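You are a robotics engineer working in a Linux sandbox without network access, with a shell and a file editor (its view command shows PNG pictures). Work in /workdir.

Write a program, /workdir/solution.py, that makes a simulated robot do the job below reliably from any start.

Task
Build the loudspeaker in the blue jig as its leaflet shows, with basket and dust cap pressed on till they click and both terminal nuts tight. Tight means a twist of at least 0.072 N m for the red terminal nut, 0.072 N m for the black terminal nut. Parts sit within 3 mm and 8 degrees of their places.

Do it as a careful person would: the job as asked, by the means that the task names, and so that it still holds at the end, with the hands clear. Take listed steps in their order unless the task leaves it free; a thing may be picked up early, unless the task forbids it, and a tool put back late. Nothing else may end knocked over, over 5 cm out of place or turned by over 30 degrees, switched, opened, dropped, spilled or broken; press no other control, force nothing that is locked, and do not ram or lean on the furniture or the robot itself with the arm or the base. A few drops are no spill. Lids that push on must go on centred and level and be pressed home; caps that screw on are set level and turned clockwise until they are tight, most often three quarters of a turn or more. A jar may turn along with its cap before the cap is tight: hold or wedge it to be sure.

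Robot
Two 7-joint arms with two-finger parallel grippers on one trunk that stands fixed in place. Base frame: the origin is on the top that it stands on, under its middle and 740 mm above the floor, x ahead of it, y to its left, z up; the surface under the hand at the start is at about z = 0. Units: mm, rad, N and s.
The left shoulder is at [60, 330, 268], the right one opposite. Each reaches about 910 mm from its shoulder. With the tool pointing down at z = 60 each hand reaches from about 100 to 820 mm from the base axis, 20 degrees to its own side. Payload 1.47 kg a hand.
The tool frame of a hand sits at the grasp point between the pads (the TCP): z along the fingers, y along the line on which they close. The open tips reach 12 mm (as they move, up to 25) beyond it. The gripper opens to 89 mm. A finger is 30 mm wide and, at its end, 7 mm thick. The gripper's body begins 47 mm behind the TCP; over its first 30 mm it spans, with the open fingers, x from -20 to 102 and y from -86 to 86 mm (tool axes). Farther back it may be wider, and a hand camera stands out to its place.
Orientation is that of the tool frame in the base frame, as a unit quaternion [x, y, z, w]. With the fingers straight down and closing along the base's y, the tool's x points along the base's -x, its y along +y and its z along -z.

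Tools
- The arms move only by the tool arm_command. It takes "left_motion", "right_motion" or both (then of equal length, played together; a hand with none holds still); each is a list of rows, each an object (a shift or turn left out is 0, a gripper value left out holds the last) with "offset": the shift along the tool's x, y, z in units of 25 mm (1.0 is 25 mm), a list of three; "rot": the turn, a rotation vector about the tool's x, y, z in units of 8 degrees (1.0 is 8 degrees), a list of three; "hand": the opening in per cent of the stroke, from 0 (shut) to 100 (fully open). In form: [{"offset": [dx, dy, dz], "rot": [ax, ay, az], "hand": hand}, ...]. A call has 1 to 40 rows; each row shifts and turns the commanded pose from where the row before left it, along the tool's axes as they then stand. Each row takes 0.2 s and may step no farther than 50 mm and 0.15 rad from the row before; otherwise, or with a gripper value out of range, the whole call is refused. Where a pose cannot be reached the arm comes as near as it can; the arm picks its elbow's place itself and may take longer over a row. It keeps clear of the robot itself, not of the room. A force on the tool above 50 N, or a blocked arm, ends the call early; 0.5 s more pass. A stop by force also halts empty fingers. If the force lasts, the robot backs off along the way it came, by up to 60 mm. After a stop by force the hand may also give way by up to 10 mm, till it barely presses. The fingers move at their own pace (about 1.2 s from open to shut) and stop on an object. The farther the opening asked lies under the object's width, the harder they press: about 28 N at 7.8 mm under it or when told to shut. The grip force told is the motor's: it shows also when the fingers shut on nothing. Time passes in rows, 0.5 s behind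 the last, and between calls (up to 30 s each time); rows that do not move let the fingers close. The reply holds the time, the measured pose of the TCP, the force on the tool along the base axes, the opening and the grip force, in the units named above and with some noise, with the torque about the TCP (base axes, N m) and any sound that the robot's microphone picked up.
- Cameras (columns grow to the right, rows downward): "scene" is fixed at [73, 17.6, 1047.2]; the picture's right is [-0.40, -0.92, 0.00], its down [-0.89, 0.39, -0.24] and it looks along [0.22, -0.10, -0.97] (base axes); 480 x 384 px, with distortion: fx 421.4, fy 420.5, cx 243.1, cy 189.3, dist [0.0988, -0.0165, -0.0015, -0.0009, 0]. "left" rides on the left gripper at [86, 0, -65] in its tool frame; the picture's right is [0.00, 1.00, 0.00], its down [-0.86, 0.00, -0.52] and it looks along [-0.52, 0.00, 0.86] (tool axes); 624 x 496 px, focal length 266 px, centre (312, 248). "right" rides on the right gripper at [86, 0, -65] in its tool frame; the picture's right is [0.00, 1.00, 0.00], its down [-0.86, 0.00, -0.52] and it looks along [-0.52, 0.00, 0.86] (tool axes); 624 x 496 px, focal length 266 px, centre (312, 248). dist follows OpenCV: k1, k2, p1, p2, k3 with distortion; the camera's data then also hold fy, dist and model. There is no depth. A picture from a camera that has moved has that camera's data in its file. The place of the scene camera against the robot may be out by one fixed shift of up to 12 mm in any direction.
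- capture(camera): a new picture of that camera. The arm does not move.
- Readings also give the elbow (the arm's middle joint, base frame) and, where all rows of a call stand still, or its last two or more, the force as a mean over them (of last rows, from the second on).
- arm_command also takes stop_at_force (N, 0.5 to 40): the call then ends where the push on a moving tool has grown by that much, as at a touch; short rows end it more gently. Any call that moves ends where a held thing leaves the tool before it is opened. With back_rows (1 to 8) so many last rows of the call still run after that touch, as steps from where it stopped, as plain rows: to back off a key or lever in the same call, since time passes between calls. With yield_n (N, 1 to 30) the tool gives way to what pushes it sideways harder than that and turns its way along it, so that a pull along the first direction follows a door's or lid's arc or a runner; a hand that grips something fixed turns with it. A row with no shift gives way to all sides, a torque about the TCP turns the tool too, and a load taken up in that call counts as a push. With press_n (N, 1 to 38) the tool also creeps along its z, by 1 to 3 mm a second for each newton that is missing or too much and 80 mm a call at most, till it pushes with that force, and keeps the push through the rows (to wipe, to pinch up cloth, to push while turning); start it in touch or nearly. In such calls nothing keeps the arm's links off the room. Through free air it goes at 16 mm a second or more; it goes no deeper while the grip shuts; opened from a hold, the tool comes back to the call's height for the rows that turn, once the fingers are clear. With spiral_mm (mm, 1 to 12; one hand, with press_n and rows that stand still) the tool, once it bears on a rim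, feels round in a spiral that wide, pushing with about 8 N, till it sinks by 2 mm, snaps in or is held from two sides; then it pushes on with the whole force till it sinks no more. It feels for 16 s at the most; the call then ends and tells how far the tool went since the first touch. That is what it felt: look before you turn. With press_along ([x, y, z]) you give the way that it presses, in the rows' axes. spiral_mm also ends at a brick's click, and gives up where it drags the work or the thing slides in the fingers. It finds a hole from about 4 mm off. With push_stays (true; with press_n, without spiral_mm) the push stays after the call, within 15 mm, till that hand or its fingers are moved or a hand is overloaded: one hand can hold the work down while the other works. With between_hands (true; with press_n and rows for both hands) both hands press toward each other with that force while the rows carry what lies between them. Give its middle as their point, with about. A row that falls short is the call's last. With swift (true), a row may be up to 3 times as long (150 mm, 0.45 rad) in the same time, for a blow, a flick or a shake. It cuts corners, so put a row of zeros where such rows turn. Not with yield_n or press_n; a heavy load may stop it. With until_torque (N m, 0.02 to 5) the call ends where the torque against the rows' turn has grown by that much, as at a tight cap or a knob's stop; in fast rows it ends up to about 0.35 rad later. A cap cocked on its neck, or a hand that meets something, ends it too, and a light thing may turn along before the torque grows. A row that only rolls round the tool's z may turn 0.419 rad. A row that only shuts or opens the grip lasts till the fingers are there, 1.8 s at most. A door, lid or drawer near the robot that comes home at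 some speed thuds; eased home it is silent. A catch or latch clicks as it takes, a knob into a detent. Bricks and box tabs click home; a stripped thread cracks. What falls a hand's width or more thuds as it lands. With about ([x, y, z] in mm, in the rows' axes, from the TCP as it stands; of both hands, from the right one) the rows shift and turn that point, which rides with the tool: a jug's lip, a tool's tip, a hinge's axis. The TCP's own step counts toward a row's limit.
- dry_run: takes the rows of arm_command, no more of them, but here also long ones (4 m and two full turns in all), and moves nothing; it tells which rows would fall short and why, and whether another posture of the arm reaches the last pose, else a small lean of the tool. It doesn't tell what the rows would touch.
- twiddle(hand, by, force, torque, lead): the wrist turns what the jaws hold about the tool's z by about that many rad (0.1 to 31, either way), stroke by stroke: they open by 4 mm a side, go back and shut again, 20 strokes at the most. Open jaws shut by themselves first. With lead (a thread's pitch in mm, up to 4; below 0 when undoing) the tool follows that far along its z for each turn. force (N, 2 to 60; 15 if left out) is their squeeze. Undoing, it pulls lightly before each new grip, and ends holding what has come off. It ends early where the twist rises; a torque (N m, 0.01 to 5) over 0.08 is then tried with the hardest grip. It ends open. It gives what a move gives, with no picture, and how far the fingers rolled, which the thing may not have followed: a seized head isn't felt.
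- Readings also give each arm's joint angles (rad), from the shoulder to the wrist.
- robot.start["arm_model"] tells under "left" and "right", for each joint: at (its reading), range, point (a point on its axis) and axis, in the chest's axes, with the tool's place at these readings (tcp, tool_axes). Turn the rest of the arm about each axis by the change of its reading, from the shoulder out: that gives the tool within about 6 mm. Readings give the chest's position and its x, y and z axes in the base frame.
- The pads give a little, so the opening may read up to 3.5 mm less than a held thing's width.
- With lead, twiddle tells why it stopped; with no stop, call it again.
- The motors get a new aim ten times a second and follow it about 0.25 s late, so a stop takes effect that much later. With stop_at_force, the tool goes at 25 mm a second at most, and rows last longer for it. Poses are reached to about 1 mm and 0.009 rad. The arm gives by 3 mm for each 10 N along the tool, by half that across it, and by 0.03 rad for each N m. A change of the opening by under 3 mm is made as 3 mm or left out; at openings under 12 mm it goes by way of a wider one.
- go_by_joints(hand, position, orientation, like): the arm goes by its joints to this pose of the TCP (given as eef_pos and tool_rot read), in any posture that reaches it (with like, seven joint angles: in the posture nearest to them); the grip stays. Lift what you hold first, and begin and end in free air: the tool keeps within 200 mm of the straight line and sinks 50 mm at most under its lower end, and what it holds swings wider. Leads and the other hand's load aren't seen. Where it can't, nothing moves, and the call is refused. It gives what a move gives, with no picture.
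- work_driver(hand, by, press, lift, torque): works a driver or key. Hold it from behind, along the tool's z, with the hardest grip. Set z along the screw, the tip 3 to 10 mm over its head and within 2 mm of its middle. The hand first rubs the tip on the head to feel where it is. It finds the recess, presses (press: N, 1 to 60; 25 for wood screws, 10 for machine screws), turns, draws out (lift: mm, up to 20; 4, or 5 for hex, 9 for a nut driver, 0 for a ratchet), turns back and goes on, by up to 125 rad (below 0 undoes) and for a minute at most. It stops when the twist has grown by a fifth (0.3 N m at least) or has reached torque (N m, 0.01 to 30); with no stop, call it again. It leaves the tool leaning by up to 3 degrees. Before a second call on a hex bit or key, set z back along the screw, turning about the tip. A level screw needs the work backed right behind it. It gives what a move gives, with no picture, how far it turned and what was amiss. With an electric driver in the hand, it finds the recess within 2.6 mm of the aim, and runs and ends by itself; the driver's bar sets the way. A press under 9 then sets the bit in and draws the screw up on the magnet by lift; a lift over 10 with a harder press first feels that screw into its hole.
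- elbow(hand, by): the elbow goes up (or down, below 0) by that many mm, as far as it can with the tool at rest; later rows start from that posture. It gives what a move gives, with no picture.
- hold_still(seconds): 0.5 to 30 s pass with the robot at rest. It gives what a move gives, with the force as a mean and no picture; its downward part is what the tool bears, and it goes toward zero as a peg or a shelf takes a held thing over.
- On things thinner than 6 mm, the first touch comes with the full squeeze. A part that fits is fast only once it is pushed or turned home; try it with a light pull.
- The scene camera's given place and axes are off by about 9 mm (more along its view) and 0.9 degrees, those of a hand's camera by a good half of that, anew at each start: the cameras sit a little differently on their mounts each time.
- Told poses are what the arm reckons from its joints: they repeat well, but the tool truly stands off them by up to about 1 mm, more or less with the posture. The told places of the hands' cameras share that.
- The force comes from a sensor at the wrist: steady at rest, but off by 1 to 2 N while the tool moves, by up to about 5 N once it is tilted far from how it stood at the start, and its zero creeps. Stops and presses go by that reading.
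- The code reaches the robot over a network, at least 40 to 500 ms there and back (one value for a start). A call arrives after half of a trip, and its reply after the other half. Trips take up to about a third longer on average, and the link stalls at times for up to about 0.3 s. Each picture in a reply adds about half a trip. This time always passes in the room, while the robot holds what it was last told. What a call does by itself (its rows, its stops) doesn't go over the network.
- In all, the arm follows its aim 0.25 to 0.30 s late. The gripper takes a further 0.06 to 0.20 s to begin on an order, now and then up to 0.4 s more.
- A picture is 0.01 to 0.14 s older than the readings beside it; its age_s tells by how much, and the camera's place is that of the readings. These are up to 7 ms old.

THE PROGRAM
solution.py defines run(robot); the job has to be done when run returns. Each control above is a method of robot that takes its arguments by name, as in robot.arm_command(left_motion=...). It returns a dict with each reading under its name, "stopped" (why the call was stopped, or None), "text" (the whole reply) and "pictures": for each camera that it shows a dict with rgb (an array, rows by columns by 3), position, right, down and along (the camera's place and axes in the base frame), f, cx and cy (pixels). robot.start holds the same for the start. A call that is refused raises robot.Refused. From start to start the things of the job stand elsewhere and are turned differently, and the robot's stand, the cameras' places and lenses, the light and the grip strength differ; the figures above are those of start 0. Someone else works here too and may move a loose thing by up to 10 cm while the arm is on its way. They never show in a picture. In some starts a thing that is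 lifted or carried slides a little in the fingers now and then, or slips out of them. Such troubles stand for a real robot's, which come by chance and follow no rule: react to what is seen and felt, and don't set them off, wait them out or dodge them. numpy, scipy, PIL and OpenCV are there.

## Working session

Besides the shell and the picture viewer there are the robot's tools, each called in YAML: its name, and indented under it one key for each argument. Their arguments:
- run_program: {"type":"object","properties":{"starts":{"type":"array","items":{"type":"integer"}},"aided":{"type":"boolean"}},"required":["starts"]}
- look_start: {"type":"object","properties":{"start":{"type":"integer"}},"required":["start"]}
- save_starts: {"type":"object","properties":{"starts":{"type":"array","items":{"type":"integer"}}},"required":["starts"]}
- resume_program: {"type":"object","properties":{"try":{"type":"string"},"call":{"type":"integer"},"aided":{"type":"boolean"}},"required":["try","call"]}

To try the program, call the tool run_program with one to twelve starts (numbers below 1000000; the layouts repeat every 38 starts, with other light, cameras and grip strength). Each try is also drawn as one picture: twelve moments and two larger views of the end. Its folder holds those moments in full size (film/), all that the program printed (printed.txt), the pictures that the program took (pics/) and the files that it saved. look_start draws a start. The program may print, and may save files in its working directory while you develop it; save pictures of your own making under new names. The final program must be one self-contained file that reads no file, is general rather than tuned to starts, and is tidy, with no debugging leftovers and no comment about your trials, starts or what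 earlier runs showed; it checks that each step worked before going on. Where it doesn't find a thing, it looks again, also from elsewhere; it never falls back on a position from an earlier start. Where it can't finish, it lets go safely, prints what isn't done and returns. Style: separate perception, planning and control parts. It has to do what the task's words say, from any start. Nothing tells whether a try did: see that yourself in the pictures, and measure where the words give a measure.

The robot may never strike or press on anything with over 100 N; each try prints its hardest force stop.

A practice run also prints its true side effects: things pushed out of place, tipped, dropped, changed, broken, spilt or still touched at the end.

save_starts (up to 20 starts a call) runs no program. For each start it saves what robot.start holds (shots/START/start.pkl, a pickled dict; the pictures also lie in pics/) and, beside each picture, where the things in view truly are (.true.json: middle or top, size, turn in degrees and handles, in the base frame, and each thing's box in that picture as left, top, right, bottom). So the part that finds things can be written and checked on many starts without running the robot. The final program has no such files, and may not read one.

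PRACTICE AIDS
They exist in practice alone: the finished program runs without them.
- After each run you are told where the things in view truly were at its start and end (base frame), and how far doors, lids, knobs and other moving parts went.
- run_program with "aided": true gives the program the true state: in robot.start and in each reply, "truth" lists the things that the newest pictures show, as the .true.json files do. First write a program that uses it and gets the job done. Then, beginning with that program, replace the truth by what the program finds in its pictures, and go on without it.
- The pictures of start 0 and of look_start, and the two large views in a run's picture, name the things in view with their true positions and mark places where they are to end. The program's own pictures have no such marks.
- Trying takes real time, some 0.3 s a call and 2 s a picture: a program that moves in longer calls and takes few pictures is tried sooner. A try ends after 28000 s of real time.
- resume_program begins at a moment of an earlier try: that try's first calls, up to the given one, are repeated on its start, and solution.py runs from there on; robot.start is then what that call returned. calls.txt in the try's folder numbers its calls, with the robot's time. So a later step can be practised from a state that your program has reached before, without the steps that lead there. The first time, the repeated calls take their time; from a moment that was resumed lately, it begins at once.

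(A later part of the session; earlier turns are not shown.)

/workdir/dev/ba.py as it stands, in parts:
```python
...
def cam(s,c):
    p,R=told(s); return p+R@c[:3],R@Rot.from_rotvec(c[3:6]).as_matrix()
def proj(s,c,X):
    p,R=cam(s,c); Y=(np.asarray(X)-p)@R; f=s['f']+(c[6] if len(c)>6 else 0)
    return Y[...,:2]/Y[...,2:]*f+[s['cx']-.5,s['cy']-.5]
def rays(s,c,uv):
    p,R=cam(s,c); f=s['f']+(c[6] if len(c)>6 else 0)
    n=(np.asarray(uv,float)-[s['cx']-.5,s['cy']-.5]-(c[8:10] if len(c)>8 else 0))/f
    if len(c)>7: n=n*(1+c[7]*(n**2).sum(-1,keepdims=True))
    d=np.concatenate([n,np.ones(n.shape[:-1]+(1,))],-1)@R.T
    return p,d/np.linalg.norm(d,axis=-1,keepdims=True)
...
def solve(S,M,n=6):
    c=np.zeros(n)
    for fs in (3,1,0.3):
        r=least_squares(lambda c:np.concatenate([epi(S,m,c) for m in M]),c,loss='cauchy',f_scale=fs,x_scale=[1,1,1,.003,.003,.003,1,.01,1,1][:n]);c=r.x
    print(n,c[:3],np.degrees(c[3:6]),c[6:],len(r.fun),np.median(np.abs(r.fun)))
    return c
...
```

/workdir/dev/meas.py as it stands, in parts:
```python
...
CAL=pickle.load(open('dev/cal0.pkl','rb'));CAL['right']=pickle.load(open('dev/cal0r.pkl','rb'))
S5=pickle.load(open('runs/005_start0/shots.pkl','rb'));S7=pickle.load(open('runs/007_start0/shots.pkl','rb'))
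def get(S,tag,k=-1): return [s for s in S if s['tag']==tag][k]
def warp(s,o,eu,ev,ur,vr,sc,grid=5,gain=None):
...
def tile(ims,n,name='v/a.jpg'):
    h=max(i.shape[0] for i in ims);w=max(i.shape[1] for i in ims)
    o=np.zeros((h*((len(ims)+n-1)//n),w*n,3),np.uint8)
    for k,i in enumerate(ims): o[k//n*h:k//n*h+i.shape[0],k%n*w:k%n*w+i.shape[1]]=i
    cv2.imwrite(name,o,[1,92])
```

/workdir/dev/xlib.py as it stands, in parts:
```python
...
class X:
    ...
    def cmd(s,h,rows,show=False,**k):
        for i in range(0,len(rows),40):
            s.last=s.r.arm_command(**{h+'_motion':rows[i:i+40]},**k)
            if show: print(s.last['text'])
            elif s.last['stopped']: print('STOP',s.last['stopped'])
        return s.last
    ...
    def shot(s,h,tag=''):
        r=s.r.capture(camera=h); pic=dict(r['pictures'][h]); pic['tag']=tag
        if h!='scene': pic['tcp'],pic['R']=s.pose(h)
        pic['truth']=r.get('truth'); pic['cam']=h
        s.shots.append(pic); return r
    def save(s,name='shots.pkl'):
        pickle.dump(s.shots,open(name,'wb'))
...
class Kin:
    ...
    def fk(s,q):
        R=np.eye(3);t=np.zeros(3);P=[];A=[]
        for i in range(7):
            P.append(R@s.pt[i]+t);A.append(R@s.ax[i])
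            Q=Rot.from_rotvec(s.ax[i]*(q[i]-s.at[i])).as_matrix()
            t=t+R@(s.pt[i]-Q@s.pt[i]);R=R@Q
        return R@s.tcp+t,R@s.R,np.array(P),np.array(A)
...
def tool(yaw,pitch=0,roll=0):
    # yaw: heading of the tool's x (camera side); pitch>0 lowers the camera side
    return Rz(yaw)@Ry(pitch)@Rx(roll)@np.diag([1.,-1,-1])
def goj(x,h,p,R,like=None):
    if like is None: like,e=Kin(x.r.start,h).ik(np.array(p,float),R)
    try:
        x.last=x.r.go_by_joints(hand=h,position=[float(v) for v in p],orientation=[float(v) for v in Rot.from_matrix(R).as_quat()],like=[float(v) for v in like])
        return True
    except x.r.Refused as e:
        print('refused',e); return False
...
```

View /workdir/v/a.jpg

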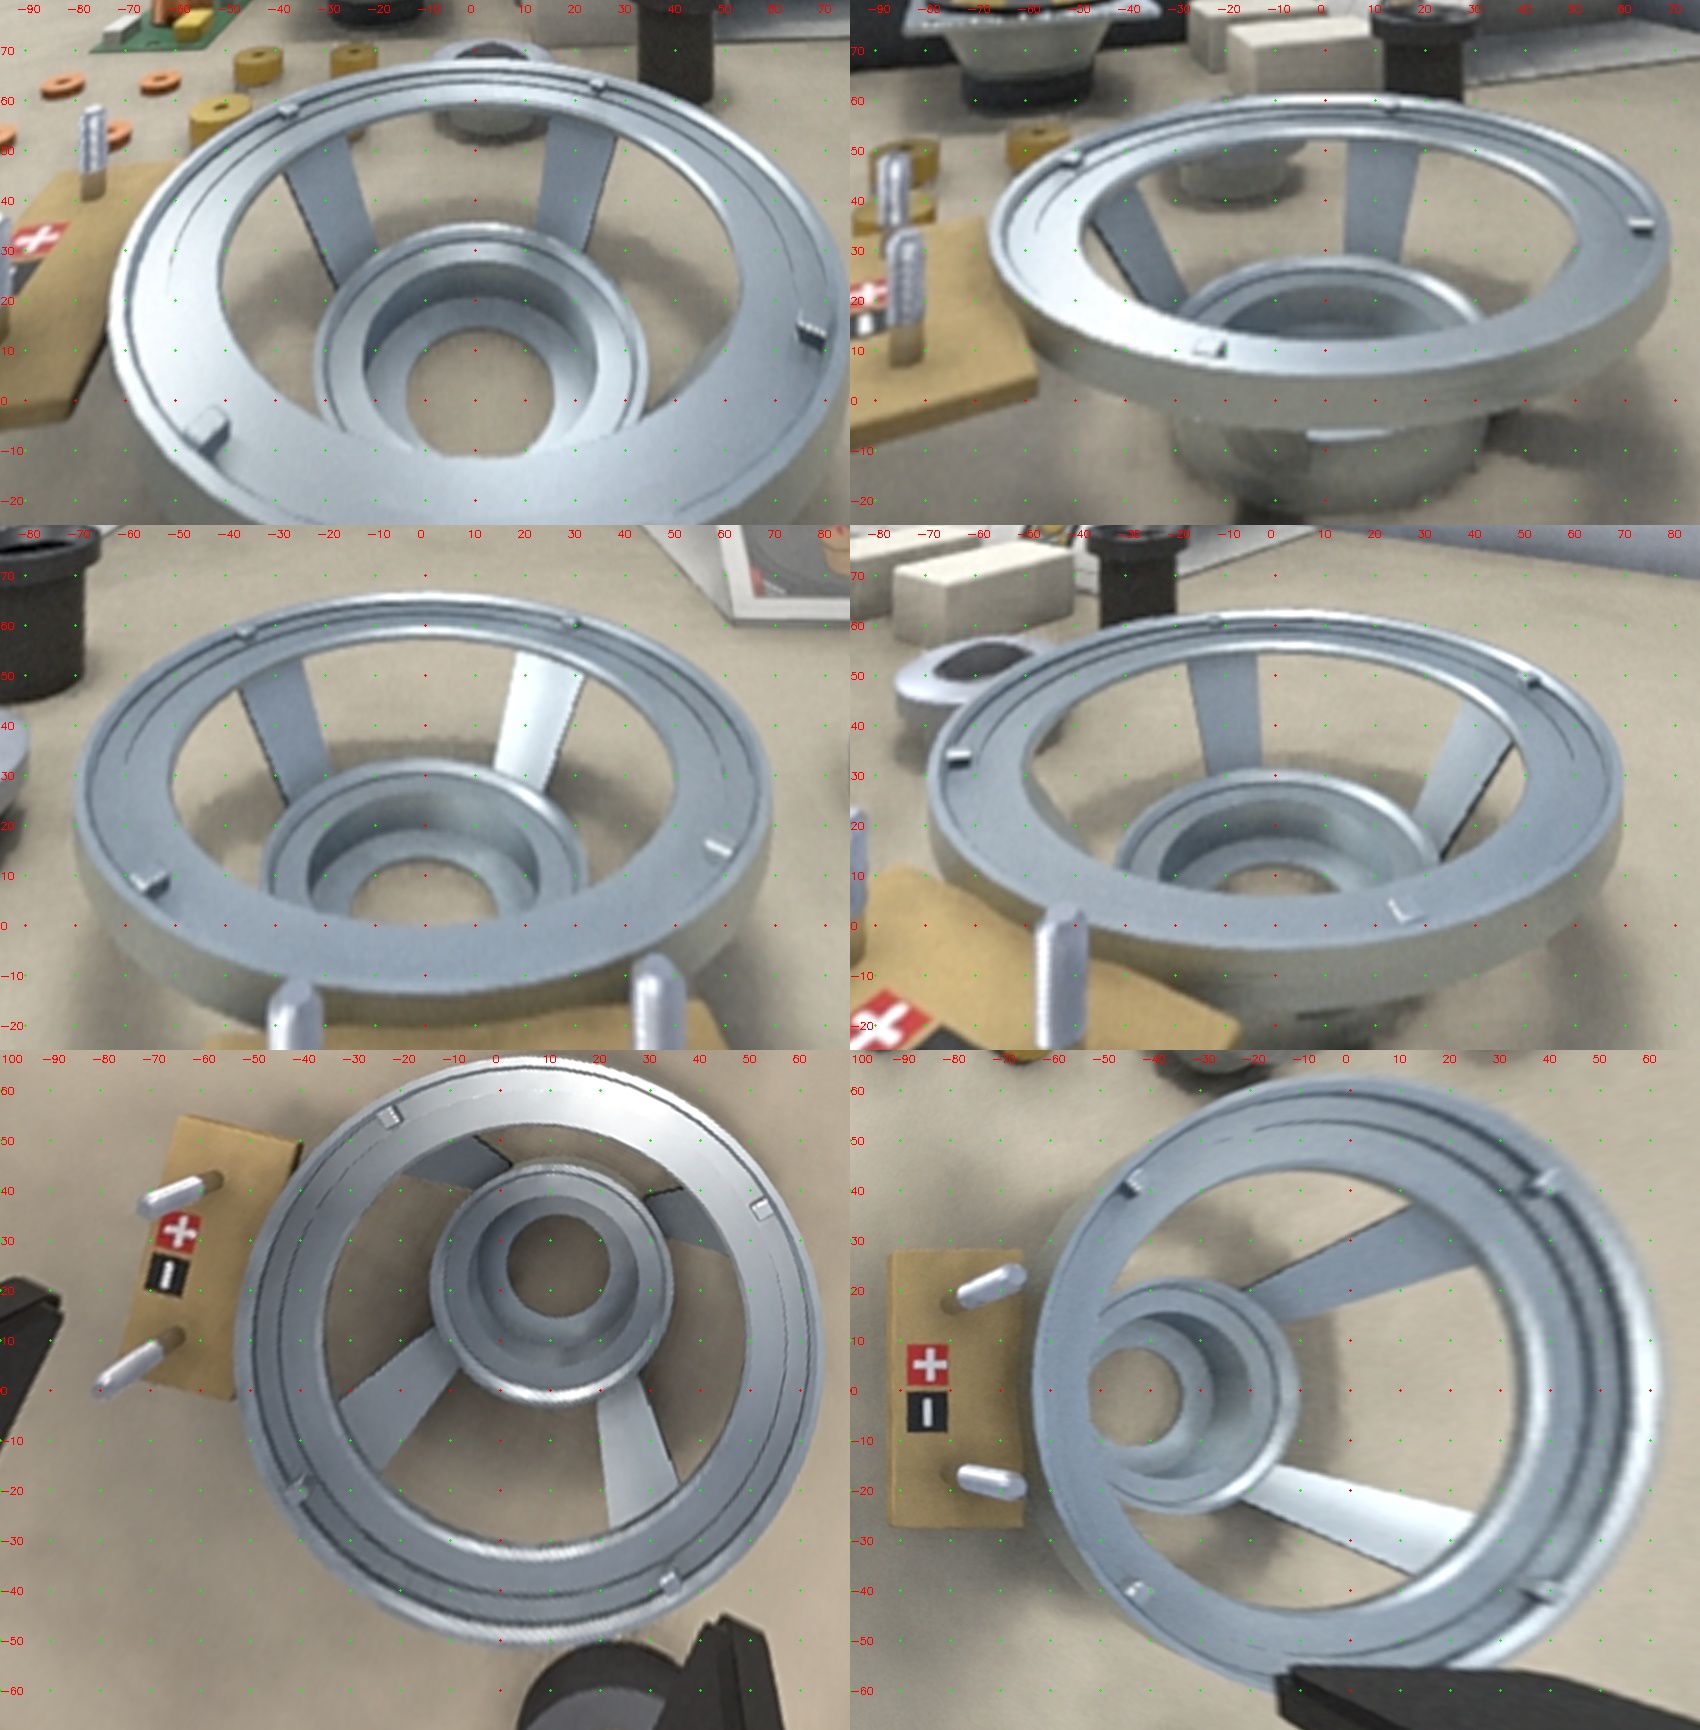

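```bash
mkdir -p /workdir/src; cd /workdir; cat > src/a_geometry.py <<'E'
"""Builds the loudspeaker in the blue jig, in the order of its leaflet.

The file has five parts: geometry, models of the things, perception, planning and control.
Lengths are in mm, forces in N, and angles in degrees except for joints. A pose is a 4 x 4 matrix.
"""
import itertools
import re
from dataclasses import dataclass, field

import cv2
import numpy as np
from scipy import ndimage
from scipy.optimize import least_squares
from scipy.spatial.transform import Rotation

# ======================================================================================
# Geometry
# ======================================================================================

UP = np.array([0.0, 0.0, 1.0])


def shift(x=0.0, y=0.0, z=0.0):
    pose = np.eye(4)
    pose[:3, 3] = x, y, z
    return pose


def turn(x=0.0, y=0.0, z=0.0):
    """The pose that turns by a rotation vector."""
    pose = np.eye(4)
    pose[:3, :3] = cv2.Rodrigues(np.radians([x, y, z]).astype(float))[0]
    return pose


def flat(x, y, z=0.0, yaw=0.0):
    return shift(x, y, z) @ turn(z=yaw)


def inverse(pose):
    result = np.eye(4)
    result[:3, :3] = pose[:3, :3].T
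    result[:3, 3] = -pose[:3, :3].T @ pose[:3, 3]
    return result


def carry(pose, points):
    """Takes points from a pose's own frame to the frame that the pose is given in."""
    return np.asarray(points, float) @ pose[:3, :3].T + pose[:3, 3]


def nudged(pose, step):
    """Shifts a pose by step[:3] and turns it about its own origin by step[3:], in the outer axes."""
    result = turn(*step[3:]) @ pose
    result[:3, 3] = pose[:3, 3] + step[:3]
    return result


def step_between(start, end):
    """The step that nudges one pose into another."""
    rotation = Rotation.from_matrix(end[:3, :3] @ start[:3, :3].T).as_rotvec(degrees=True)
    return np.r_[end[:3, 3] - start[:3, 3], rotation]


def length(vectors):
    return np.linalg.norm(vectors, axis=-1)


def unit(vectors):
    return vectors / np.maximum(length(vectors), 1e-9)[..., None]


def wrap(degrees):
    return (degrees + 180.0) % 360.0 - 180.0


def heading(vector):
    return float(np.degrees(np.arctan2(vector[1], vector[0])))


def toward(degrees):
    """Level unit vectors with these headings."""
    angle = np.radians(degrees)
    return np.stack([np.cos(angle), np.sin(angle), np.zeros_like(angle)], -1)


def yaw_of(pose):
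    return heading(pose[:3, 0])


def tilt_of(pose):
    return float(np.degrees(np.arccos(np.clip(pose[2, 2], -1, 1))))


def apart(first, second):
    """The level distance between two poses."""
    return float(length(first[:2, 3] - second[:2, 3]))


def spaced(start, end, spacing):
    """The middles of equal pieces, none longer than the spacing, of a line or an interval."""
    start, end = np.asarray(start, float), np.asarray(end, float)
    count = max(1, int(np.ceil(np.linalg.norm(end - start) / spacing)))
    return start + np.multiply.outer((np.arange(count) + 0.5) / count, end - start)


E
cat > dev/dims.py <<'E'
import sys;sys.path.insert(0,'dev')
from meas import *
from scipy import ndimage
def prep(s):
    if 'im' not in s: s['im']=cv2.GaussianBlur(np.sqrt(s['rgb'].astype(np.float32)+10),(0,0),0.6)
    return s['im']
def samp(s,uv): 
    uv=uv.astype(np.float32); return cv2.remap(prep(s),uv[...,0],uv[...,1],cv2.INTER_CUBIC)
def offs(s,P,T,L=3):
    c=CAL[s['cam']];uv=proj(s,c,P);t=proj(s,c,P+T*.1)-uv;t/=np.linalg.norm(t,axis=1)[:,None];n=np.c_[-t[:,1],t[:,0]]
    k=np.arange(-L-.5,L+.6,.25);pr=samp(s,uv[:,None]+n[:,None]*k[None,:,None])
    g=np.linalg.norm(pr[:,4:]-pr[:,:-4],axis=-1);k=k[2:-2]
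    i=(g*np.exp(-k**2/(2*L*L))).argmax(1); ok=(i>0)&(i<len(k)-1)&(g.max(1)>.2)&(uv>4).all(1)&(uv<[620,490]).all(1)
    return uv+n*k[i][:,None],n,ok
def fitp(model,p0,views,fixed=(),Ls=(4,3,2,1.5),draw=None,sc=3,own=.5):
    # model(p,eye)->P,T ; every view also gets its own small 3D shift
    keys=[k for k in p0 if k not in fixed];x=np.r_[[p0[k] for k in keys],np.zeros(3*len(views))];x0=x.copy()
    def pts(x,i):
        P,T=model({**p0,**dict(zip(keys,x))},cam(views[i],CAL[views[i]['cam']])[0]);return P+x[len(keys)+3*i:len(keys)+3*i+3],T
    for L in Ls:
        O=[offs(s,*pts(x,i),L) for i,s in enumerate(views)]
        def res(x): return np.concatenate([(((proj(s,CAL[s['cam']],pts(x,i)[0])-O[i][0])*O[i][1]).sum(1))[O[i][2]] for i,s in enumerate(views)]+[np.tile(x[len(keys):]*own*.5,30),(x-x0)[:len(keys)]*.02])
        r=least_squares(res,x,loss='cauchy',f_scale=.4,max_nfev=12);x=r.x
    print({k:round(float(v),2) for k,v in zip(keys,x)},'med',np.median(np.abs(r.fun[:-90*len(views)])).round(2),'shift sd',x[len(keys):].reshape(-1,3).std(0))
    ims=[]
    for i,s in enumerate(views):
        uv=proj(s,CAL[s['cam']],pts(x,i)[0]);lo=np.clip(uv.min(0)-8,0,[600,470]).astype(int);hi=np.clip(uv.max(0)+8,lo+10,[624,496]).astype(int)
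        z=min(450/(hi-lo));im=cv2.resize(s['rgb'][lo[1]:hi[1],lo[0]:hi[0],::-1],None,fx=z,fy=z,interpolation=cv2.INTER_CUBIC)
        for q in uv: cv2.circle(im,tuple(((q-lo+.5)*z).astype(int)),1,(0,255,0),-1)
        ims.append(im[::-1,::-1])
    return ims,x[len(keys):].reshape(-1,3)
def circ(c,r,z,eye,a0=-180,a1=180,n=60):
    a=np.arctan2(eye[1]-c[1],eye[0]-c[0])+np.radians(np.linspace(a0,a1,n))
    return np.c_[c[0]+r*np.cos(a),c[1]+r*np.sin(a),0*a+z],np.c_[-np.sin(a),np.cos(a),0*a]
def line(a,b,n=20):
    a=np.array(a,float);b=np.array(b,float);t=np.linspace(.07,.93,n)[:,None];return a+t*(b-a),np.tile((b-a)/np.linalg.norm(b-a),(n,1))
def cyl(c,r,z0,z1,eye,n=10):
    d=eye[:2]-c;a=np.arctan2(d[1],d[0]);b=np.arccos(min(1,r/np.linalg.norm(d)))
    return cat([line([c[0]+r*np.cos(a+s*b),c[1]+r*np.sin(a+s*b),z0],[c[0]+r*np.cos(a+s*b),c[1]+r*np.sin(a+s*b),z1],n) for s in(1,-1)])
def cat(L): return np.vstack([l[0] for l in L]),np.vstack([l[1] for l in L])
def seen(c,r,dmax=220,S=None,zs=(0,)):
    out=[]
    for s in (S or [s for s in S7 if s['tag'] not in('cone','copper')]+[s for s in S5 if s['cam']=='right' and s['tag'] not in('cal','stand')]):
        p,R=cam(s,CAL[s['cam']])
        P=np.vstack([circ(c,r,z,p)[0] for z in zs])
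        if np.linalg.norm(p-[*c,0])>dmax or ((P-p)@R[:,2]).min()<35: continue
        uv=proj(s,CAL[s['cam']],P)
        if (uv>5).all() and (uv<[619,490]).all() and not ((uv[:,1]>295)&(np.abs(uv[:,0]-312)>90)).any(): out.append(s)
    return out
E
python3 - <<'E'
import sys;sys.path.insert(0,'dev')
from dims import *
I=[]
def go(name,m,p,r,d=200,n=8,**k):
    V=seen((p['x'],p['y']),r,d,**k);V.sort(key=lambda s:np.linalg.norm(s['position']-[p['x'],p['y'],0]));V=V[:n];print(name,len(V),end=' ')
    ims,sh=fitp(lambda p,e:cat(m(p,np.array([p['x'],p['y']]),e)),p,V);I.extend(ims[:1]+ims[-1:]);return V,sh
def jig(p,c,e):
    R=Rot.from_euler('z',p['a'],degrees=True).as_matrix();W=lambda x,y,z:R@[x,y,z]+[*c,0]
    K=[W(p['x0'],-p['w'],p['h']),W(p['x1'],-p['w'],p['h']),W(p['x1'],p['w'],p['h']),W(p['x0'],p['w'],p['h'])]
    L=[]
    for i in range(4):
        a,b=K[i].copy(),K[(i+1)%4].copy()
        if np.cross(b-a,e-a)[2]<0: a[2]=b[2]=0
        L.append(line(a,b))
    for s in(1,-1): L+=[cyl(W(p['px'],s*p['py'],0)[:2],p['pr'],10,65,e)]
    return L+[circ(c,p['ri'],p['zr'],e,100,260),circ(c,p['ro'],p['zr'],e,-80,80),circ(c,p['ri'],p['h'],e,130,230,20),circ(c,p['ro'],p['h'],e,-50,50,20)]
V,sh=go('jig',jig,dict(x=386.5,y=-135,a=0,x0=-94,x1=45,w=52,h=6,px=-78,py=35,pr=5,ri=29,ro=34,zr=9),70,290,n=14)
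for s,d in zip(V,sh): print(s['tag'],s['position'],d)
go('pole',lambda p,c,e:[circ(c,p['r'],0,e,-60,60),circ(c,p['r'],p['h'],e,90,270),circ(c,p['r'],p['h'],e,-60,60),circ(c,p['r2'],p['h2'],e,-60,60),cyl(c,p['r3'],8,20,e)],dict(x=240,y=29,r=28,h=4,r2=15.5,h2=6.5,r3=9),28)
go('magnet',lambda p,c,e:[circ(c,p['r'],0,e,-60,60),circ(c,p['r'],p['h'],e,90,270),circ(c,p['ri'],p['h'],e,-50,50),circ(c,p['rb'],p['hb'],e,130,230)],dict(x=448,y=63,r=29,h=12,ri=16.5,rb=16,hb=1),29)
go('copper',lambda p,c,e:[circ(c,p['r'],0,e,-60,60),circ(c,p['r'],p['h'],e,90,270),circ(c,p['ri'],p['h'],e,-50,50),circ(c,p['rb'],p['hb'],e,130,230)],dict(x=498,y=-86,r=13,h=6,ri=10,rb=9.6,hb=1),13)
go('top',lambda p,c,e:[circ(c,p['r'],0,e,-60,60),circ(c,p['r'],p['h'],e,90,270),circ(c,p['ri'],p['h2'],e),circ(c,p['ro'],p['h2'],e,-70,70)],dict(x=176,y=-175,r=27,h=6,ri=12,ro=14.5,h2=11),27,260)
go('spider',lambda p,c,e:[circ(c,p['r'],0,e,-60,60),circ(c,p['r'],p['h'],e,90,270),circ(c,p['ri'],p['h2'],e),circ(c,p['ro'],p['h2'],e,-70,70)],dict(x=190,y=-253,r=29,h=1.5,ri=11.5,ro=14,h2=8),29,260)
go('cap',lambda p,c,e:[circ(c,p['r'],0,e,-70,70),circ(c,p['r'],p['h'],e,-50,50),cyl(c,p['r'],0,7,e)],dict(x=260,y=-47,r=15,h=8),15)
go('nut',lambda p,c,e:[circ(c,p['r'],p['h0'],e,-60,60),circ(c,p['r'],p['h'],e,90,270),cyl(c,p['r'],1,11,e),circ(c,p['ri'],p['h'],e)],dict(x=330,y=-52,r=10.7,h0=0,h=12,ri=2.7),11)
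def gas(p,c,e):
    R=Rot.from_euler('z',p['a'],degrees=True).as_matrix();o=np.r_[c,0]-R@[0,49,0];L=[]
    a=np.radians(np.linspace(52,128,40)+p['a']);d=np.c_[np.cos(a),np.sin(a),0*a]
    for r,s in((p['ro'],1),(p['ri'],-1)):
        P=o+d*r;P[:,2]=np.where(((e-P)*d).sum(1)*s>0,0,p['h']);L.append((P,np.c_[-d[:,1],d[:,0],0*a]))
    for s in(1,-1):
        b=np.radians(90+p['a']+s*p['half']);d=np.array([np.cos(b),np.sin(b),0]);z=[0,0,0 if (e-o)@[-d[1],d[0],0]*s>0 else p['h']];L.append(line(o+d*p['ri']+z,o+d*p['ro']+z,8))
    return L
go('gasket',gas,dict(x=348,y=-262,a=-176,ro=60,ri=50,h=9,half=40.5),40)
go('cone',lambda p,c,e:[circ(c,p['r'],p['h'],e,-120,120),circ(c,p['rt'],p['ht'],e,90,270),circ(c,p['ri'],p['ht'],e,100,260),cyl(c,p['rt'],38,45,e)],dict(x=349,y=-366,r=56,h=45,rt=10.3,ri=9.5,ht=46),56,330,S=[s for s in S7 if s['tag']!='cone']+[get(S5,'cone',0),get(S5,'gasket',0)],zs=(45,))
tile([cv2.resize(i,None,fx=.7,fy=.7,interpolation=cv2.INTER_AREA) for i in I],5)
E
```

```text
jig 13 {'x': 385.78, 'y': -134.91, 'a': 0.08, 'x0': -93.3, 'x1': 45.6, 'w': 51.34, 'h': 5.83, 'px': -76.88, 'py': 35.35, 'pr': 4.4, 'ri': 29.45, 'ro': 33.71, 'zr': 8.89} med 0.25 shift sd [0.411 0.306 0.517]
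jig [466.2  -8.9  87.8] [ 0.224  0.614 -0.491]
jig [ 363.  -145.1  204.6] [ 0.288 -0.081  0.703]
jig [ 361.2 -144.3  204.9] [ 0.052 -0.002  0.961]
rnut [366.7  84.6  78.4] [-0.095 -0.714 -0.459]
cal [ 467.2 -130.4  234.1] [ 0.394 -0.044 -0.084]
cal [442.4 -86.1 240.5] [ 0.113  0.227 -0.243]
copper [566.6  29.2  72.1] [-0.879 -0.052 -0.476]
cap [272.3  85.4  74.5] [-0.953 -0.244 -0.452]
cal [363.3 -85.9 258.1] [0.234 0.283 0.84 ]
cal [291.5 -48.5 230.6] [0.151 0.051 0.23 ]
cal [ 429.1 -232.9  248.1] [ 0.064  0.226 -0.368]
magnet [466.1 131.1  42.3] [-0.258 -0.275 -0.408]
cal [ 352.  -233.1  261.9] [ 0.247 -0.004  0.224]
pole 4 {'x': 240.19, 'y': 29.53, 'r': 28.12, 'h': 4.03, 'r2': 15.49, 'h2': 5.6, 'r3': 9.33} med 0.02 shift sd [0.229 0.146 0.387]
magnet 3 {'x': 449.34, 'y': 64.01, 'r': 28.65, 'h': 11.5, 'ri': 16.17, 'rb': 15.49, 'hb': 0.42} med 0.06 shift sd [0.259 0.144 0.267]
copper 2 {'x': 498.78, 'y': -85.12, 'r': 12.93, 'h': 5.21, 'ri': 10.27, 'rb': 11.47, 'hb': -0.44} med 0.03 shift sd [0.134 0.076 0.179]
top 4 {'x': 176.53, 'y': -175.23, 'r': 26.8, 'h': 7.09, 'ri': 11.77, 'ro': 11.94, 'h2': 8.7} med 0.23 shift sd [0.683 0.515 0.383]
spider 3 {'x': 191.47, 'y': -253.23, 'r': 28.5, 'h': 1.83, 'ri': 11.33, 'ro': 13.63, 'h2': 7.42} med 0.21 shift sd [0.499 0.243 0.091]
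cap 8 {'x': 260.72, 'y': -46.61, 'r': 14.82, 'h': 5.68} med 0.06 shift sd [0.394 0.214 0.147]
nut 8 {'x': 330.84, 'y': -51.93, 'r': 10.48, 'h0': 0.28, 'h': 11.76, 'ri': 2.51} med 0.23 shift sd [0.477 0.375 0.422]
gasket 5 {'x': 349.19, 'y': -261.65, 'a': -176.37, 'ro': 60.52, 'ri': 51.34, 'h': 8.84, 'half': 40.08} med 0.04 shift sd [0.294 0.251 0.257]
cone 2 {'x': 349.96, 'y': -365.92, 'r': 55.74, 'h': 45.15, 'rt': 11.21, 'ri': 11.22, 'ht': 43.0} med 0.1 shift sd [0.038 0.3   0.459]
```

View /workdir/v/a.jpg

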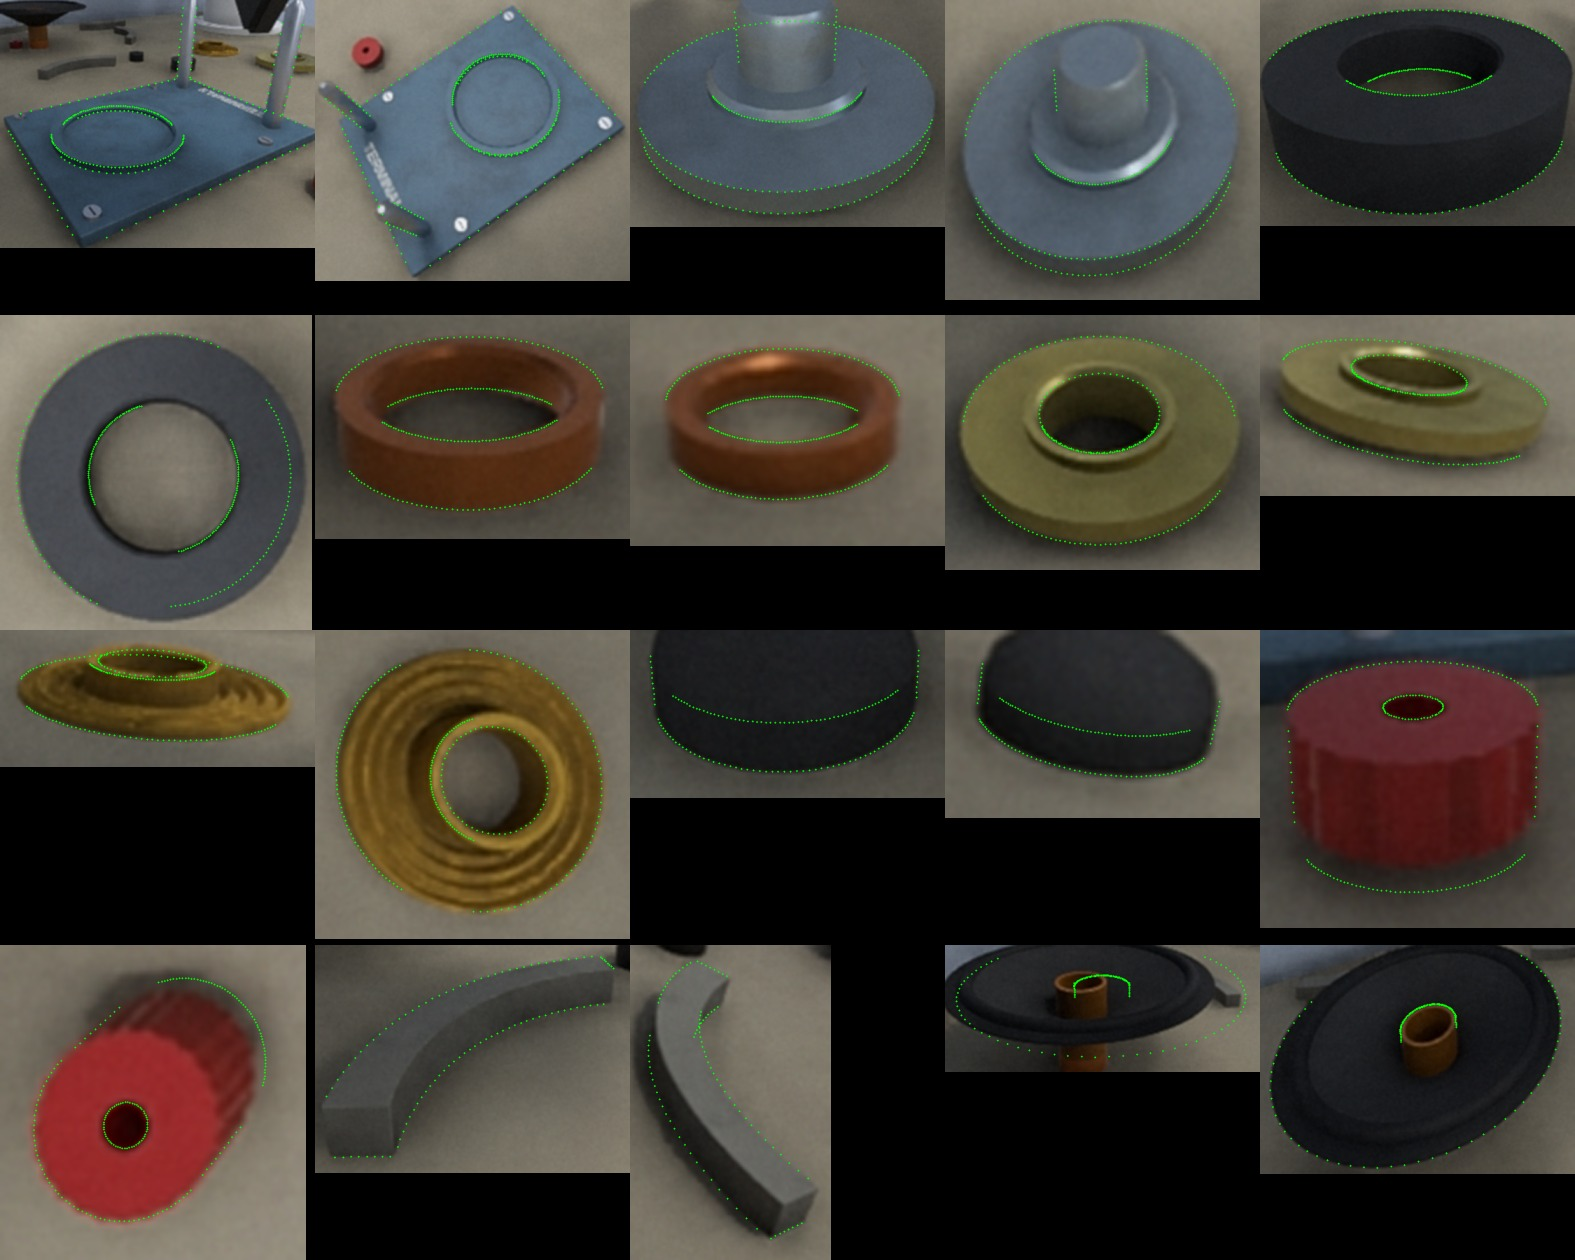

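```bash
cd /workdir; python3 - <<'E'
import sys;sys.path.insert(0,'dev')
from dims import *
B=[s for s in S7 if s['tag'] in('basket','board')]
I=[]
def rim(p,e):
    c=np.array([p['x'],p['y']])
    return cat([circ(c,p['r'],p['h'],e,n=120),circ(c,p['r'],p['hb'],e,-60,60),circ(c,p['ri'],p['hb'],e,130,230),circ(c,p['rh'],0,e,120,240,20)])
for h in (46,):
  ims,sh=fitp(rim,dict(x=415.8,y=198,r=64,h=h,hb=h-7,ri=46,rh=14.5),B,Ls=(8,5,3,2,1.5));I+=ims[:2]
tile(I,2)
pickle.dump(sh,open('/tmp/sh.pkl','wb'))
E
```

```text
{'x': 416.45, 'y': 197.91, 'r': 62.57, 'h': 40.47, 'hb': 40.32, 'ri': 41.84, 'rh': 16.61} med 0.26 shift sd [0.766 1.35  2.258]
```

```bash
cd /workdir; cat >> dev/dims.py <<'E'
def hough(V,c,rr,zz,sc=10):
    R,Z=np.meshgrid(np.arange(*rr,.25),np.arange(zz[1],zz[0],-.25));H=np.zeros(R.shape+(3,))
    for s in V:
        e=cam(s,CAL[s['cam']])[0];a0=np.arctan2(e[1]-c[1],e[0]-c[0])
        for da in range(-180,180,8):
            a=a0+np.radians(da);P=np.stack([c[0]+R*np.cos(a),c[1]+R*np.sin(a),Z],-1)
            uv=proj(s,CAL[s['cam']],P);t=proj(s,CAL[s['cam']],P+[-.1*np.sin(a),.1*np.cos(a),0])-uv;t/=np.linalg.norm(t,axis=-1)[...,None];n=t[...,::-1]*[-.5,.5]
            g=np.linalg.norm(samp(s,uv+n)-samp(s,uv-n),axis=-1);H[...,min(2,abs(da)//60)]+=np.minimum(g,1.5)
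    im=cv2.resize((255*(H/H.max((0,1)))**2).astype(np.uint8),None,fx=sc/4,fy=sc/4)
    for u in range(rr[0],rr[1],5):
        cv2.putText(im,str(u),((u-rr[0])*sc,10),0,.4,(255,255,255))
        for v in range(zz[0],zz[1],5): cv2.circle(im,((u-rr[0])*sc,(zz[1]-v)*sc),1,(255,255,255),-1);cv2.putText(im,str(v),(0,(zz[1]-v)*sc),0,.4,(255,255,255))
    return im
def tri(obs):
    A=np.zeros((3,3));b=np.zeros(3)
    for p,d in obs:
        d=d/np.linalg.norm(d);M=np.eye(3)-np.outer(d,d);A+=M;b+=M@p
    return np.linalg.solve(A,b)
E
python3 - <<'E'
import sys;sys.path.insert(0,'dev')
from dims import *
B=[s for s in S7 if s['tag'] in('basket','board')]
cv2.imwrite('v/a.jpg',hough(B,(415.9,198),(10,70),(-5,55),16))
c=np.array([414.93,197.36])
def sray(k,px,py,x0,y0,u0):
    p=cam(B[k],CAL['right'])[0];d=np.r_[c-p[:2],0];d/=np.linalg.norm(d)
    return p,np.r_[c,0]+np.cross(d,[0,0,1])*((px-x0)/5+u0)+[0,0,80-(py-y0)/5]-p
def tray(px,py):
    p=cam(B[7],CAL['right'])[0];return p,np.r_[c,44]+Rot.from_euler('z',6,degrees=True).apply([(px-850)/5-100,68-(py-1050)/5,0])-p
L=lambda P:Rot.from_euler('z',-6,degrees=True).apply(P-[415.9,198,0])
print('stud+ tip',L(tri([sray(0,94,106,0,0,-95),sray(3,893,153,850,0,-95),tray(1014,1275),sray(4,295,990,0,525,-85)])))
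print('stud- tip',L(tri([sray(3,904,232,850,0,-95),tray(1015,1486),sray(4,657,966,0,525,-85),sray(6,1060,910,850,525,-85)])))
print('stud+ base',L(tri([sray(0,92,194,0,0,-95),tray(950,1302)])))
print('stud- base',L(tri([sray(3,906,360,850,0,-95),tray(950,1473)])))
print('board corner',L(tri([sray(3,1037,372,850,0,-95),tray(1023,1527),sray(0,72,403,0,0,-95),sray(6,1240,1027,850,525,-85)])))
print('lug',L(tri([sray(0,598,83,0,0,-95),sray(3,1392,103,850,0,-95),tray(1551,1180),sray(4,246,630,0,525,-85)])))
for q in [(890,1250),(888,1524),(1023,1250),(930,1365),(927,1411)]:
    p,d=tray(*q);print([L(p+d*(z-p[2])/d[2]) for z in (36,38)])
# mast and wall
def cray(k,px,py):
    i=k-3;u=623-((px-i%4*468)+.5)/.75+.5;v=495-((py-i//4*372)+.5)/.75+.5;return rays(S7[k],CAL['right'],np.array([u,v]))
def g(*a):
    p,d=cray(*a);return (p-d*p[2]/d[2]).round()
print('wall',g(3,386,172),g(14,1534,944),g(14,1800,1040),g(13,1000,1030),g(13,1258,961),'leaflet',g(3,320,217),g(3,72,194),'back',g(10,1600,570),g(12,800,945))
print('mast',g(11,183,923),g(12,745,957),'bracket front',tri([cray(12,722,893),cray(11,205,862),cray(10,1672,527),cray(9,1183,546)]),'pole',tri([cray(12,762,750),cray(10,1671,400)]),tri([cray(12,752,880),cray(11,170,850)]))
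print('leaflet top',tri([cray(3,334,16),(np.array([0,-343,265.]),np.array([1.,0,0]))]))
E
```

```text
stud+ tip [-77.872  18.11   56.683]
stud- tip [-77.953 -17.766  56.769]
stud+ base [-78.017  18.269  38.723]
stud- base [-77.704 -17.902  38.501]
board corner [-61.937 -29.484  37.886]
lug [42.046 41.808 42.354]
[array([-89.136,  30.613,  36.   ]), array([-90.11 ,  29.826,  38.   ])]
[array([-89.574, -29.395,  36.   ]), array([-90.538, -28.88 ,  38.   ])]
[array([-60.008,  30.613,  36.   ]), array([-61.614,  29.826,  38.   ])]
[array([-80.376,   5.427,  36.   ]), array([-81.54 ,   5.187,  38.   ])]
[array([-81.033,  -4.647,  36.   ]), array([-82.183,  -4.669,  38.   ])]
wall [ 752. -506.    0.] [ 744. -492.    0.] [ 266. -488.   -0.] [ 457. -511.    0.] [ -35. -491.    0.] leaflet [ 557. -328.    0.] [555.  96.   0.] back [ -47. -163.    0.] [-50.  94.   0.]
mast [ 40. -35.   0.] [49. 21.  0.] bracket front [ 79.531 -13.618 108.344] pole [-50.34   -7.087 332.942] [-23.6     2.252 116.706]
leaflet top [ 743.259 -338.835  269.247]
```

View /workdir/v/a.jpg

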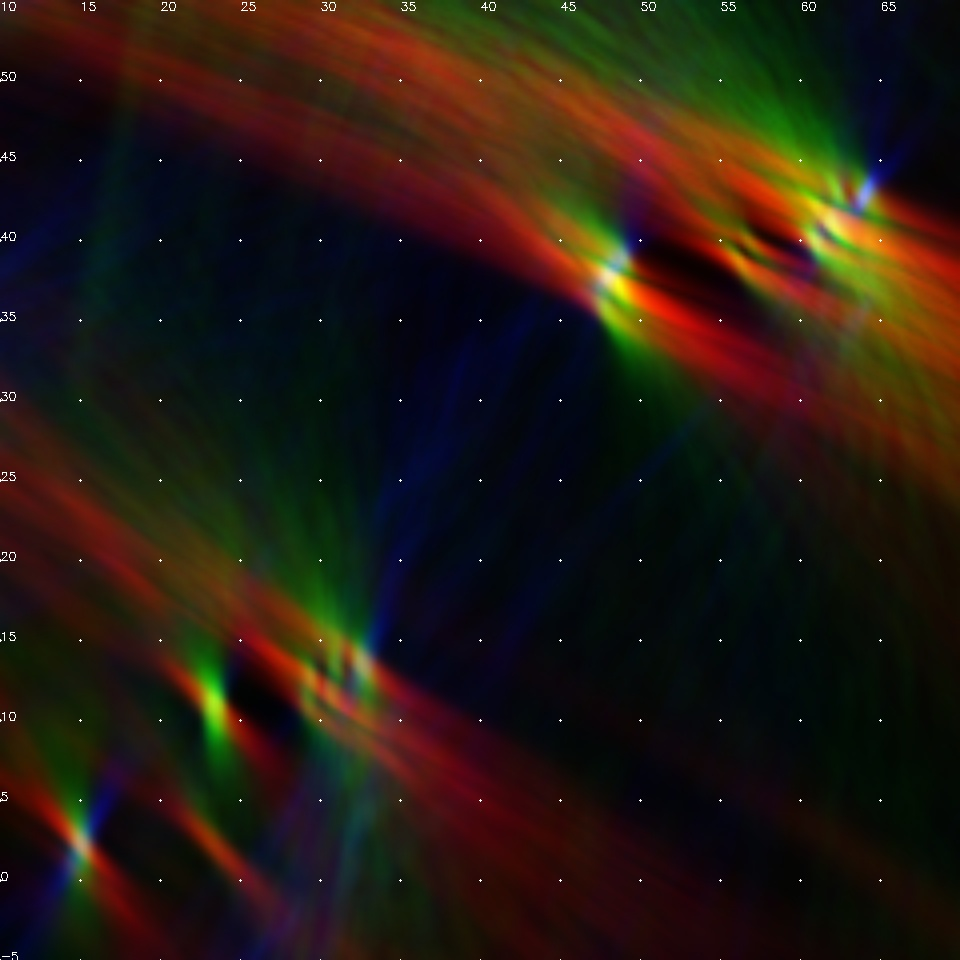

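```bash
cd /workdir; cat > dev/e5.py <<'E'
def run(robot):
    x=X(robot)
    K=Kin(robot.start,'left')
    def setq(q):
        p,R,_,_=K.fk(q); goj(x,'left',p,R,like=q); print(x.last['left_joint angles'],x.last['stopped'])
    def sh(tag):
        x.last=robot.hold_still(seconds=0.5);x.shot('right',tag); x.shots[-1]['ql']=x.last['left_joint angles']; x.shots[-1]['lp']=x.pose('left')
    setq([0,-0.3,0,2.2,0,1.24,0])
    goj(x,'right',[300,-200,420],tool(-80,66)); sh('side')
    goj(x,'right',[420,-330,420],tool(-62,66)); 
    setq([1.07,-0.3,0,2.2,0,1.24,0]); sh('front')
    setq([1.07,-0.3,0,1.0,0,1.24,0]); sh('front')
    setq([0,-0.3,0,2.2,0,1.24,0])
    goj(x,'right',[380,-60,290],tool(-90,62))
    for yaw in (0,90):
        goj(x,'left',[380,60,200],tool(yaw))
        for w in (100,63,22):
            x.cmd('left',[{'hand':w}]); sh(f'grip{yaw}_{w}')
    x.save()
E
cat dev/xlib.py dev/e5.py > solution.py
```

```text
(no output)
```

run_program:
  starts: [0]

```text
start 0: the program ran to its end; ended at 42 s after 33 calls; force stops 0; side effects: none; picture: runs/008_start0/film.png
truly, at the start (base frame, mm): pole plate middle [240.0, 29.0, 11.0], turned 51.0 degrees; copper ring middle [498.0, -86.0, 3.0], turned 72.0 degrees; ring magnet middle [448.0, 63.0, 6.0], turned -177.0 degrees; top plate middle [176.0, -175.0, 6.0], turned 107.0 degrees; black terminal collar middle [285.0, -262.0, 4.0], turned 87.0 degrees; yellow spider middle [190.0, -253.0, 4.0], turned 1.0 degrees; speaker cone middle [349.0, -366.0, 24.0], turned 25.0 degrees; gasket segment middle [363.0, -472.0, 5.0], turned 7.0 degrees; gasket segment middle [237.0, -354.0, 5.0], turned 70.0 degrees; gasket segment middle [227.0, -429.0, 5.0], turned -1.0 degrees;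 gasket segment middle [348.0, -262.0, 5.0], turned -176.0 degrees; speaker basket middle [402.0, 196.0, 29.0], turned -84.0 degrees; red terminal nut middle [330.0, -52.0, 6.0], turned 47.0 degrees; black terminal nut middle [271.0, -211.0, 6.0], turned -49.0 degrees; dust cap middle [260.0, -47.0, 7.0], turned -137.0 degrees; cone stand middle [490.0, -380.0, 12.0], turned -90.0 degrees
truly, at the end (base frame, mm): pole plate middle [240.0, 29.0, 11.0], turned 51.0 degrees; copper ring middle [498.0, -86.0, 3.0], turned 72.0 degrees; ring magnet middle [448.0, 63.0, 6.0], turned -177.0 degrees; top plate middle [176.0, -175.0, 6.0], turned 107.0 degrees; black terminal collar middle [285.0, -262.0, 4.0], turned 87.0 degrees; yellow spider middle [190.0, -253.0, 4.0], turned 1.0 degrees; speaker cone middle [349.0, -366.0, 24.0], turned 25.0 degrees; gasket segment middle [237.0, -354.0, 5.0], turned 70.0 degrees; gasket segment middle [227.0, -429.0, 5.0], turned -1.0 degrees; gasket segment middle [348.0, -262.0, 5.0], turned -176.0 degrees; speaker basket middle [402.0, 196.0, 29.0], turned -84.0 degrees; red terminal nut middle [330.0, -52.0, 6.0], turned 47.0 degrees; black terminal nut middle [271.0, -211.0, 6.0], turned -49.0 degrees; dust cap middle [260.0, -47.0, 7.0], turned -137.0 degrees; brass thumb nut middle [372.0, 305.0, 6.0], turned -90.0 degrees; brass thumb nut middle [330.0, 305.0, 6.0], turned -90.0 degrees
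[0.003, -0.3, -0.005, 2.203, 0.0, 1.239, -0.003] None
[1.026, -0.302, 0.037, 2.203, 0.01, 1.237, -0.016] None
[0.988, -0.297, 0.04, 0.991, 0.047, 1.248, -0.024] None
[0.007, -0.3, -0.005, 2.201, -0.002, 1.239, -0.002] None
```

```bash
cd /workdir; python3 - <<'E'
import sys;sys.path.insert(0,'dev')
from dims import *
from xlib import Kin
S=pickle.load(open('runs/008_start0/shots.pkl','rb'));K=Kin(pickle.load(open('shots/0/start.pkl','rb')),'left')
ims=[]
for s in S[:3]:
    t,R,P,A=K.fk(s['ql']);print(P.round())
    im=cv2.resize(s['rgb'][:,:,::-1],None,fx=2,fy=2,interpolation=cv2.INTER_CUBIC)
    f=lambda X:tuple((proj(s,CAL['right'],X)*2+1).astype(int))
    for i in range(7):
        cv2.line(im,f(P[i]),f(P[i+1] if i<6 else t),(0,255,0),1)
        if i in(1,3,5):
            for k in(-100,-50,0,50,100): cv2.circle(im,f(P[i]+A[i]*k),2,(0,0,255) if k>0 else (255,0,0),-1)
    ims.append(im[::-1,::-1][230:930,300:950])
for s in S[3:]:
    p,R=s['lp'];ims.append(warp(s,p,[1,0,0],[0,0,1],(-100,116),(-30,120),3,grid=10))
o=np.vstack([np.hstack(ims[:3]),np.hstack([ims[5],ims[6],ims[8]])]);cv2.imwrite('v/a.jpg',o)
E
```

```text
[[ 60. 330. 268.]
 [ 60. 330. 268.]
 [-27. 330. 548.]
 [ 24. 330. 563.]
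 [373. 330. 526.]
 [373. 330. 526.]
 [449. 330. 429.]]
[[ 60. 330. 268.]
 [ 60. 330. 268.]
 [ 15. 405. 548.]
 [ 39. 361. 563.]
 [210.  56. 526.]
 [210.  56. 526.]
 [247. -10. 429.]]
[[ 60. 330. 268.]
 [ 60. 330. 268.]
 [ 13. 401. 548.]
 [ 39. 358. 564.]
 [119. 219. 876.]
 [119. 219. 876.]
 [177. 116. 911.]]Traceback (most recent call last):
  File "<stdin>", line 17, in <module>
    return _nx.concatenate(arrs, 0, dtype=dtype, casting=casting)
           ~~~~~~~~~~~~~~~^^^^^^^^^^^^^^^^^^^^^^^^^^^^^^^^^^^^^^^
ValueError: all the input array dimensions except for the concatenation axis must match exactly, but along dimension 1, the array at index 0 has size 1950 and the array at index 1 has size 1944
```

View /workdir/v/a.jpg

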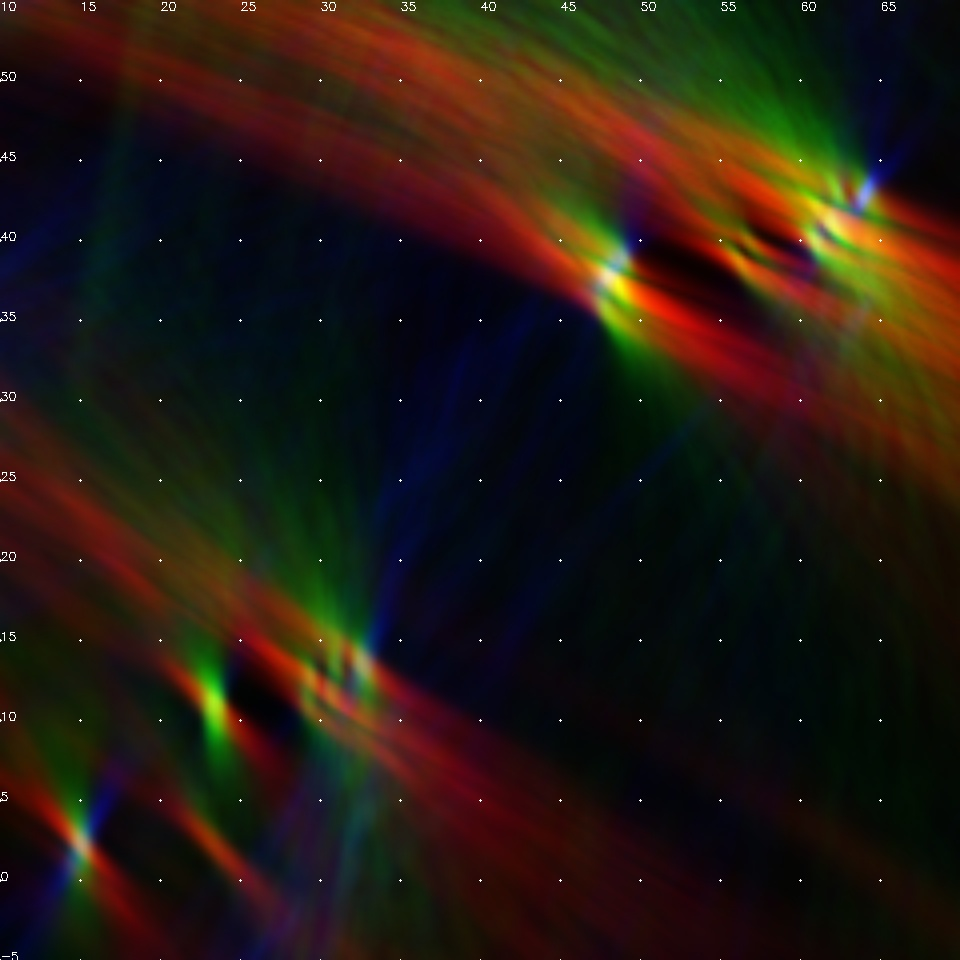

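```bash
cd /workdir; python3 - <<'E'
import sys;sys.path.insert(0,'dev')
from dims import *
from xlib import Kin
S=pickle.load(open('runs/008_start0/shots.pkl','rb'));K=Kin(pickle.load(open('shots/0/start.pkl','rb')),'left')
ims=[]
for s in S[:3]:
    t,R,P,A=K.fk(s['ql'])
    im=cv2.resize(s['rgb'][:,:,::-1],None,fx=1.8,fy=1.8,interpolation=cv2.INTER_CUBIC)
    f=lambda X:tuple((proj(s,CAL['right'],X)*1.8+1).astype(int))
    for i in range(7):
        cv2.line(im,f(P[i]),f(P[i+1] if i<6 else t),(0,255,0),1)
        if i in(1,3,5):
            for k in(-100,-50,0,50,100): cv2.circle(im,f(P[i]+A[i]*k),2,(0,0,255) if k>0 else (255,0,0),-1)
    ims.append(im[::-1,::-1][200:800,260:860])
g=[]
for s in S[3:]:
    p,R=s['lp'];g.append(warp(s,p,[1,0,0],[0,0,1],(-88,112),(-30,120),3,grid=10))
o=np.vstack([np.hstack(ims[:3]),np.hstack([g[2],g[3],g[5]])]);cv2.imwrite('v/b.jpg',o)
E
```

```text
(no output)
```

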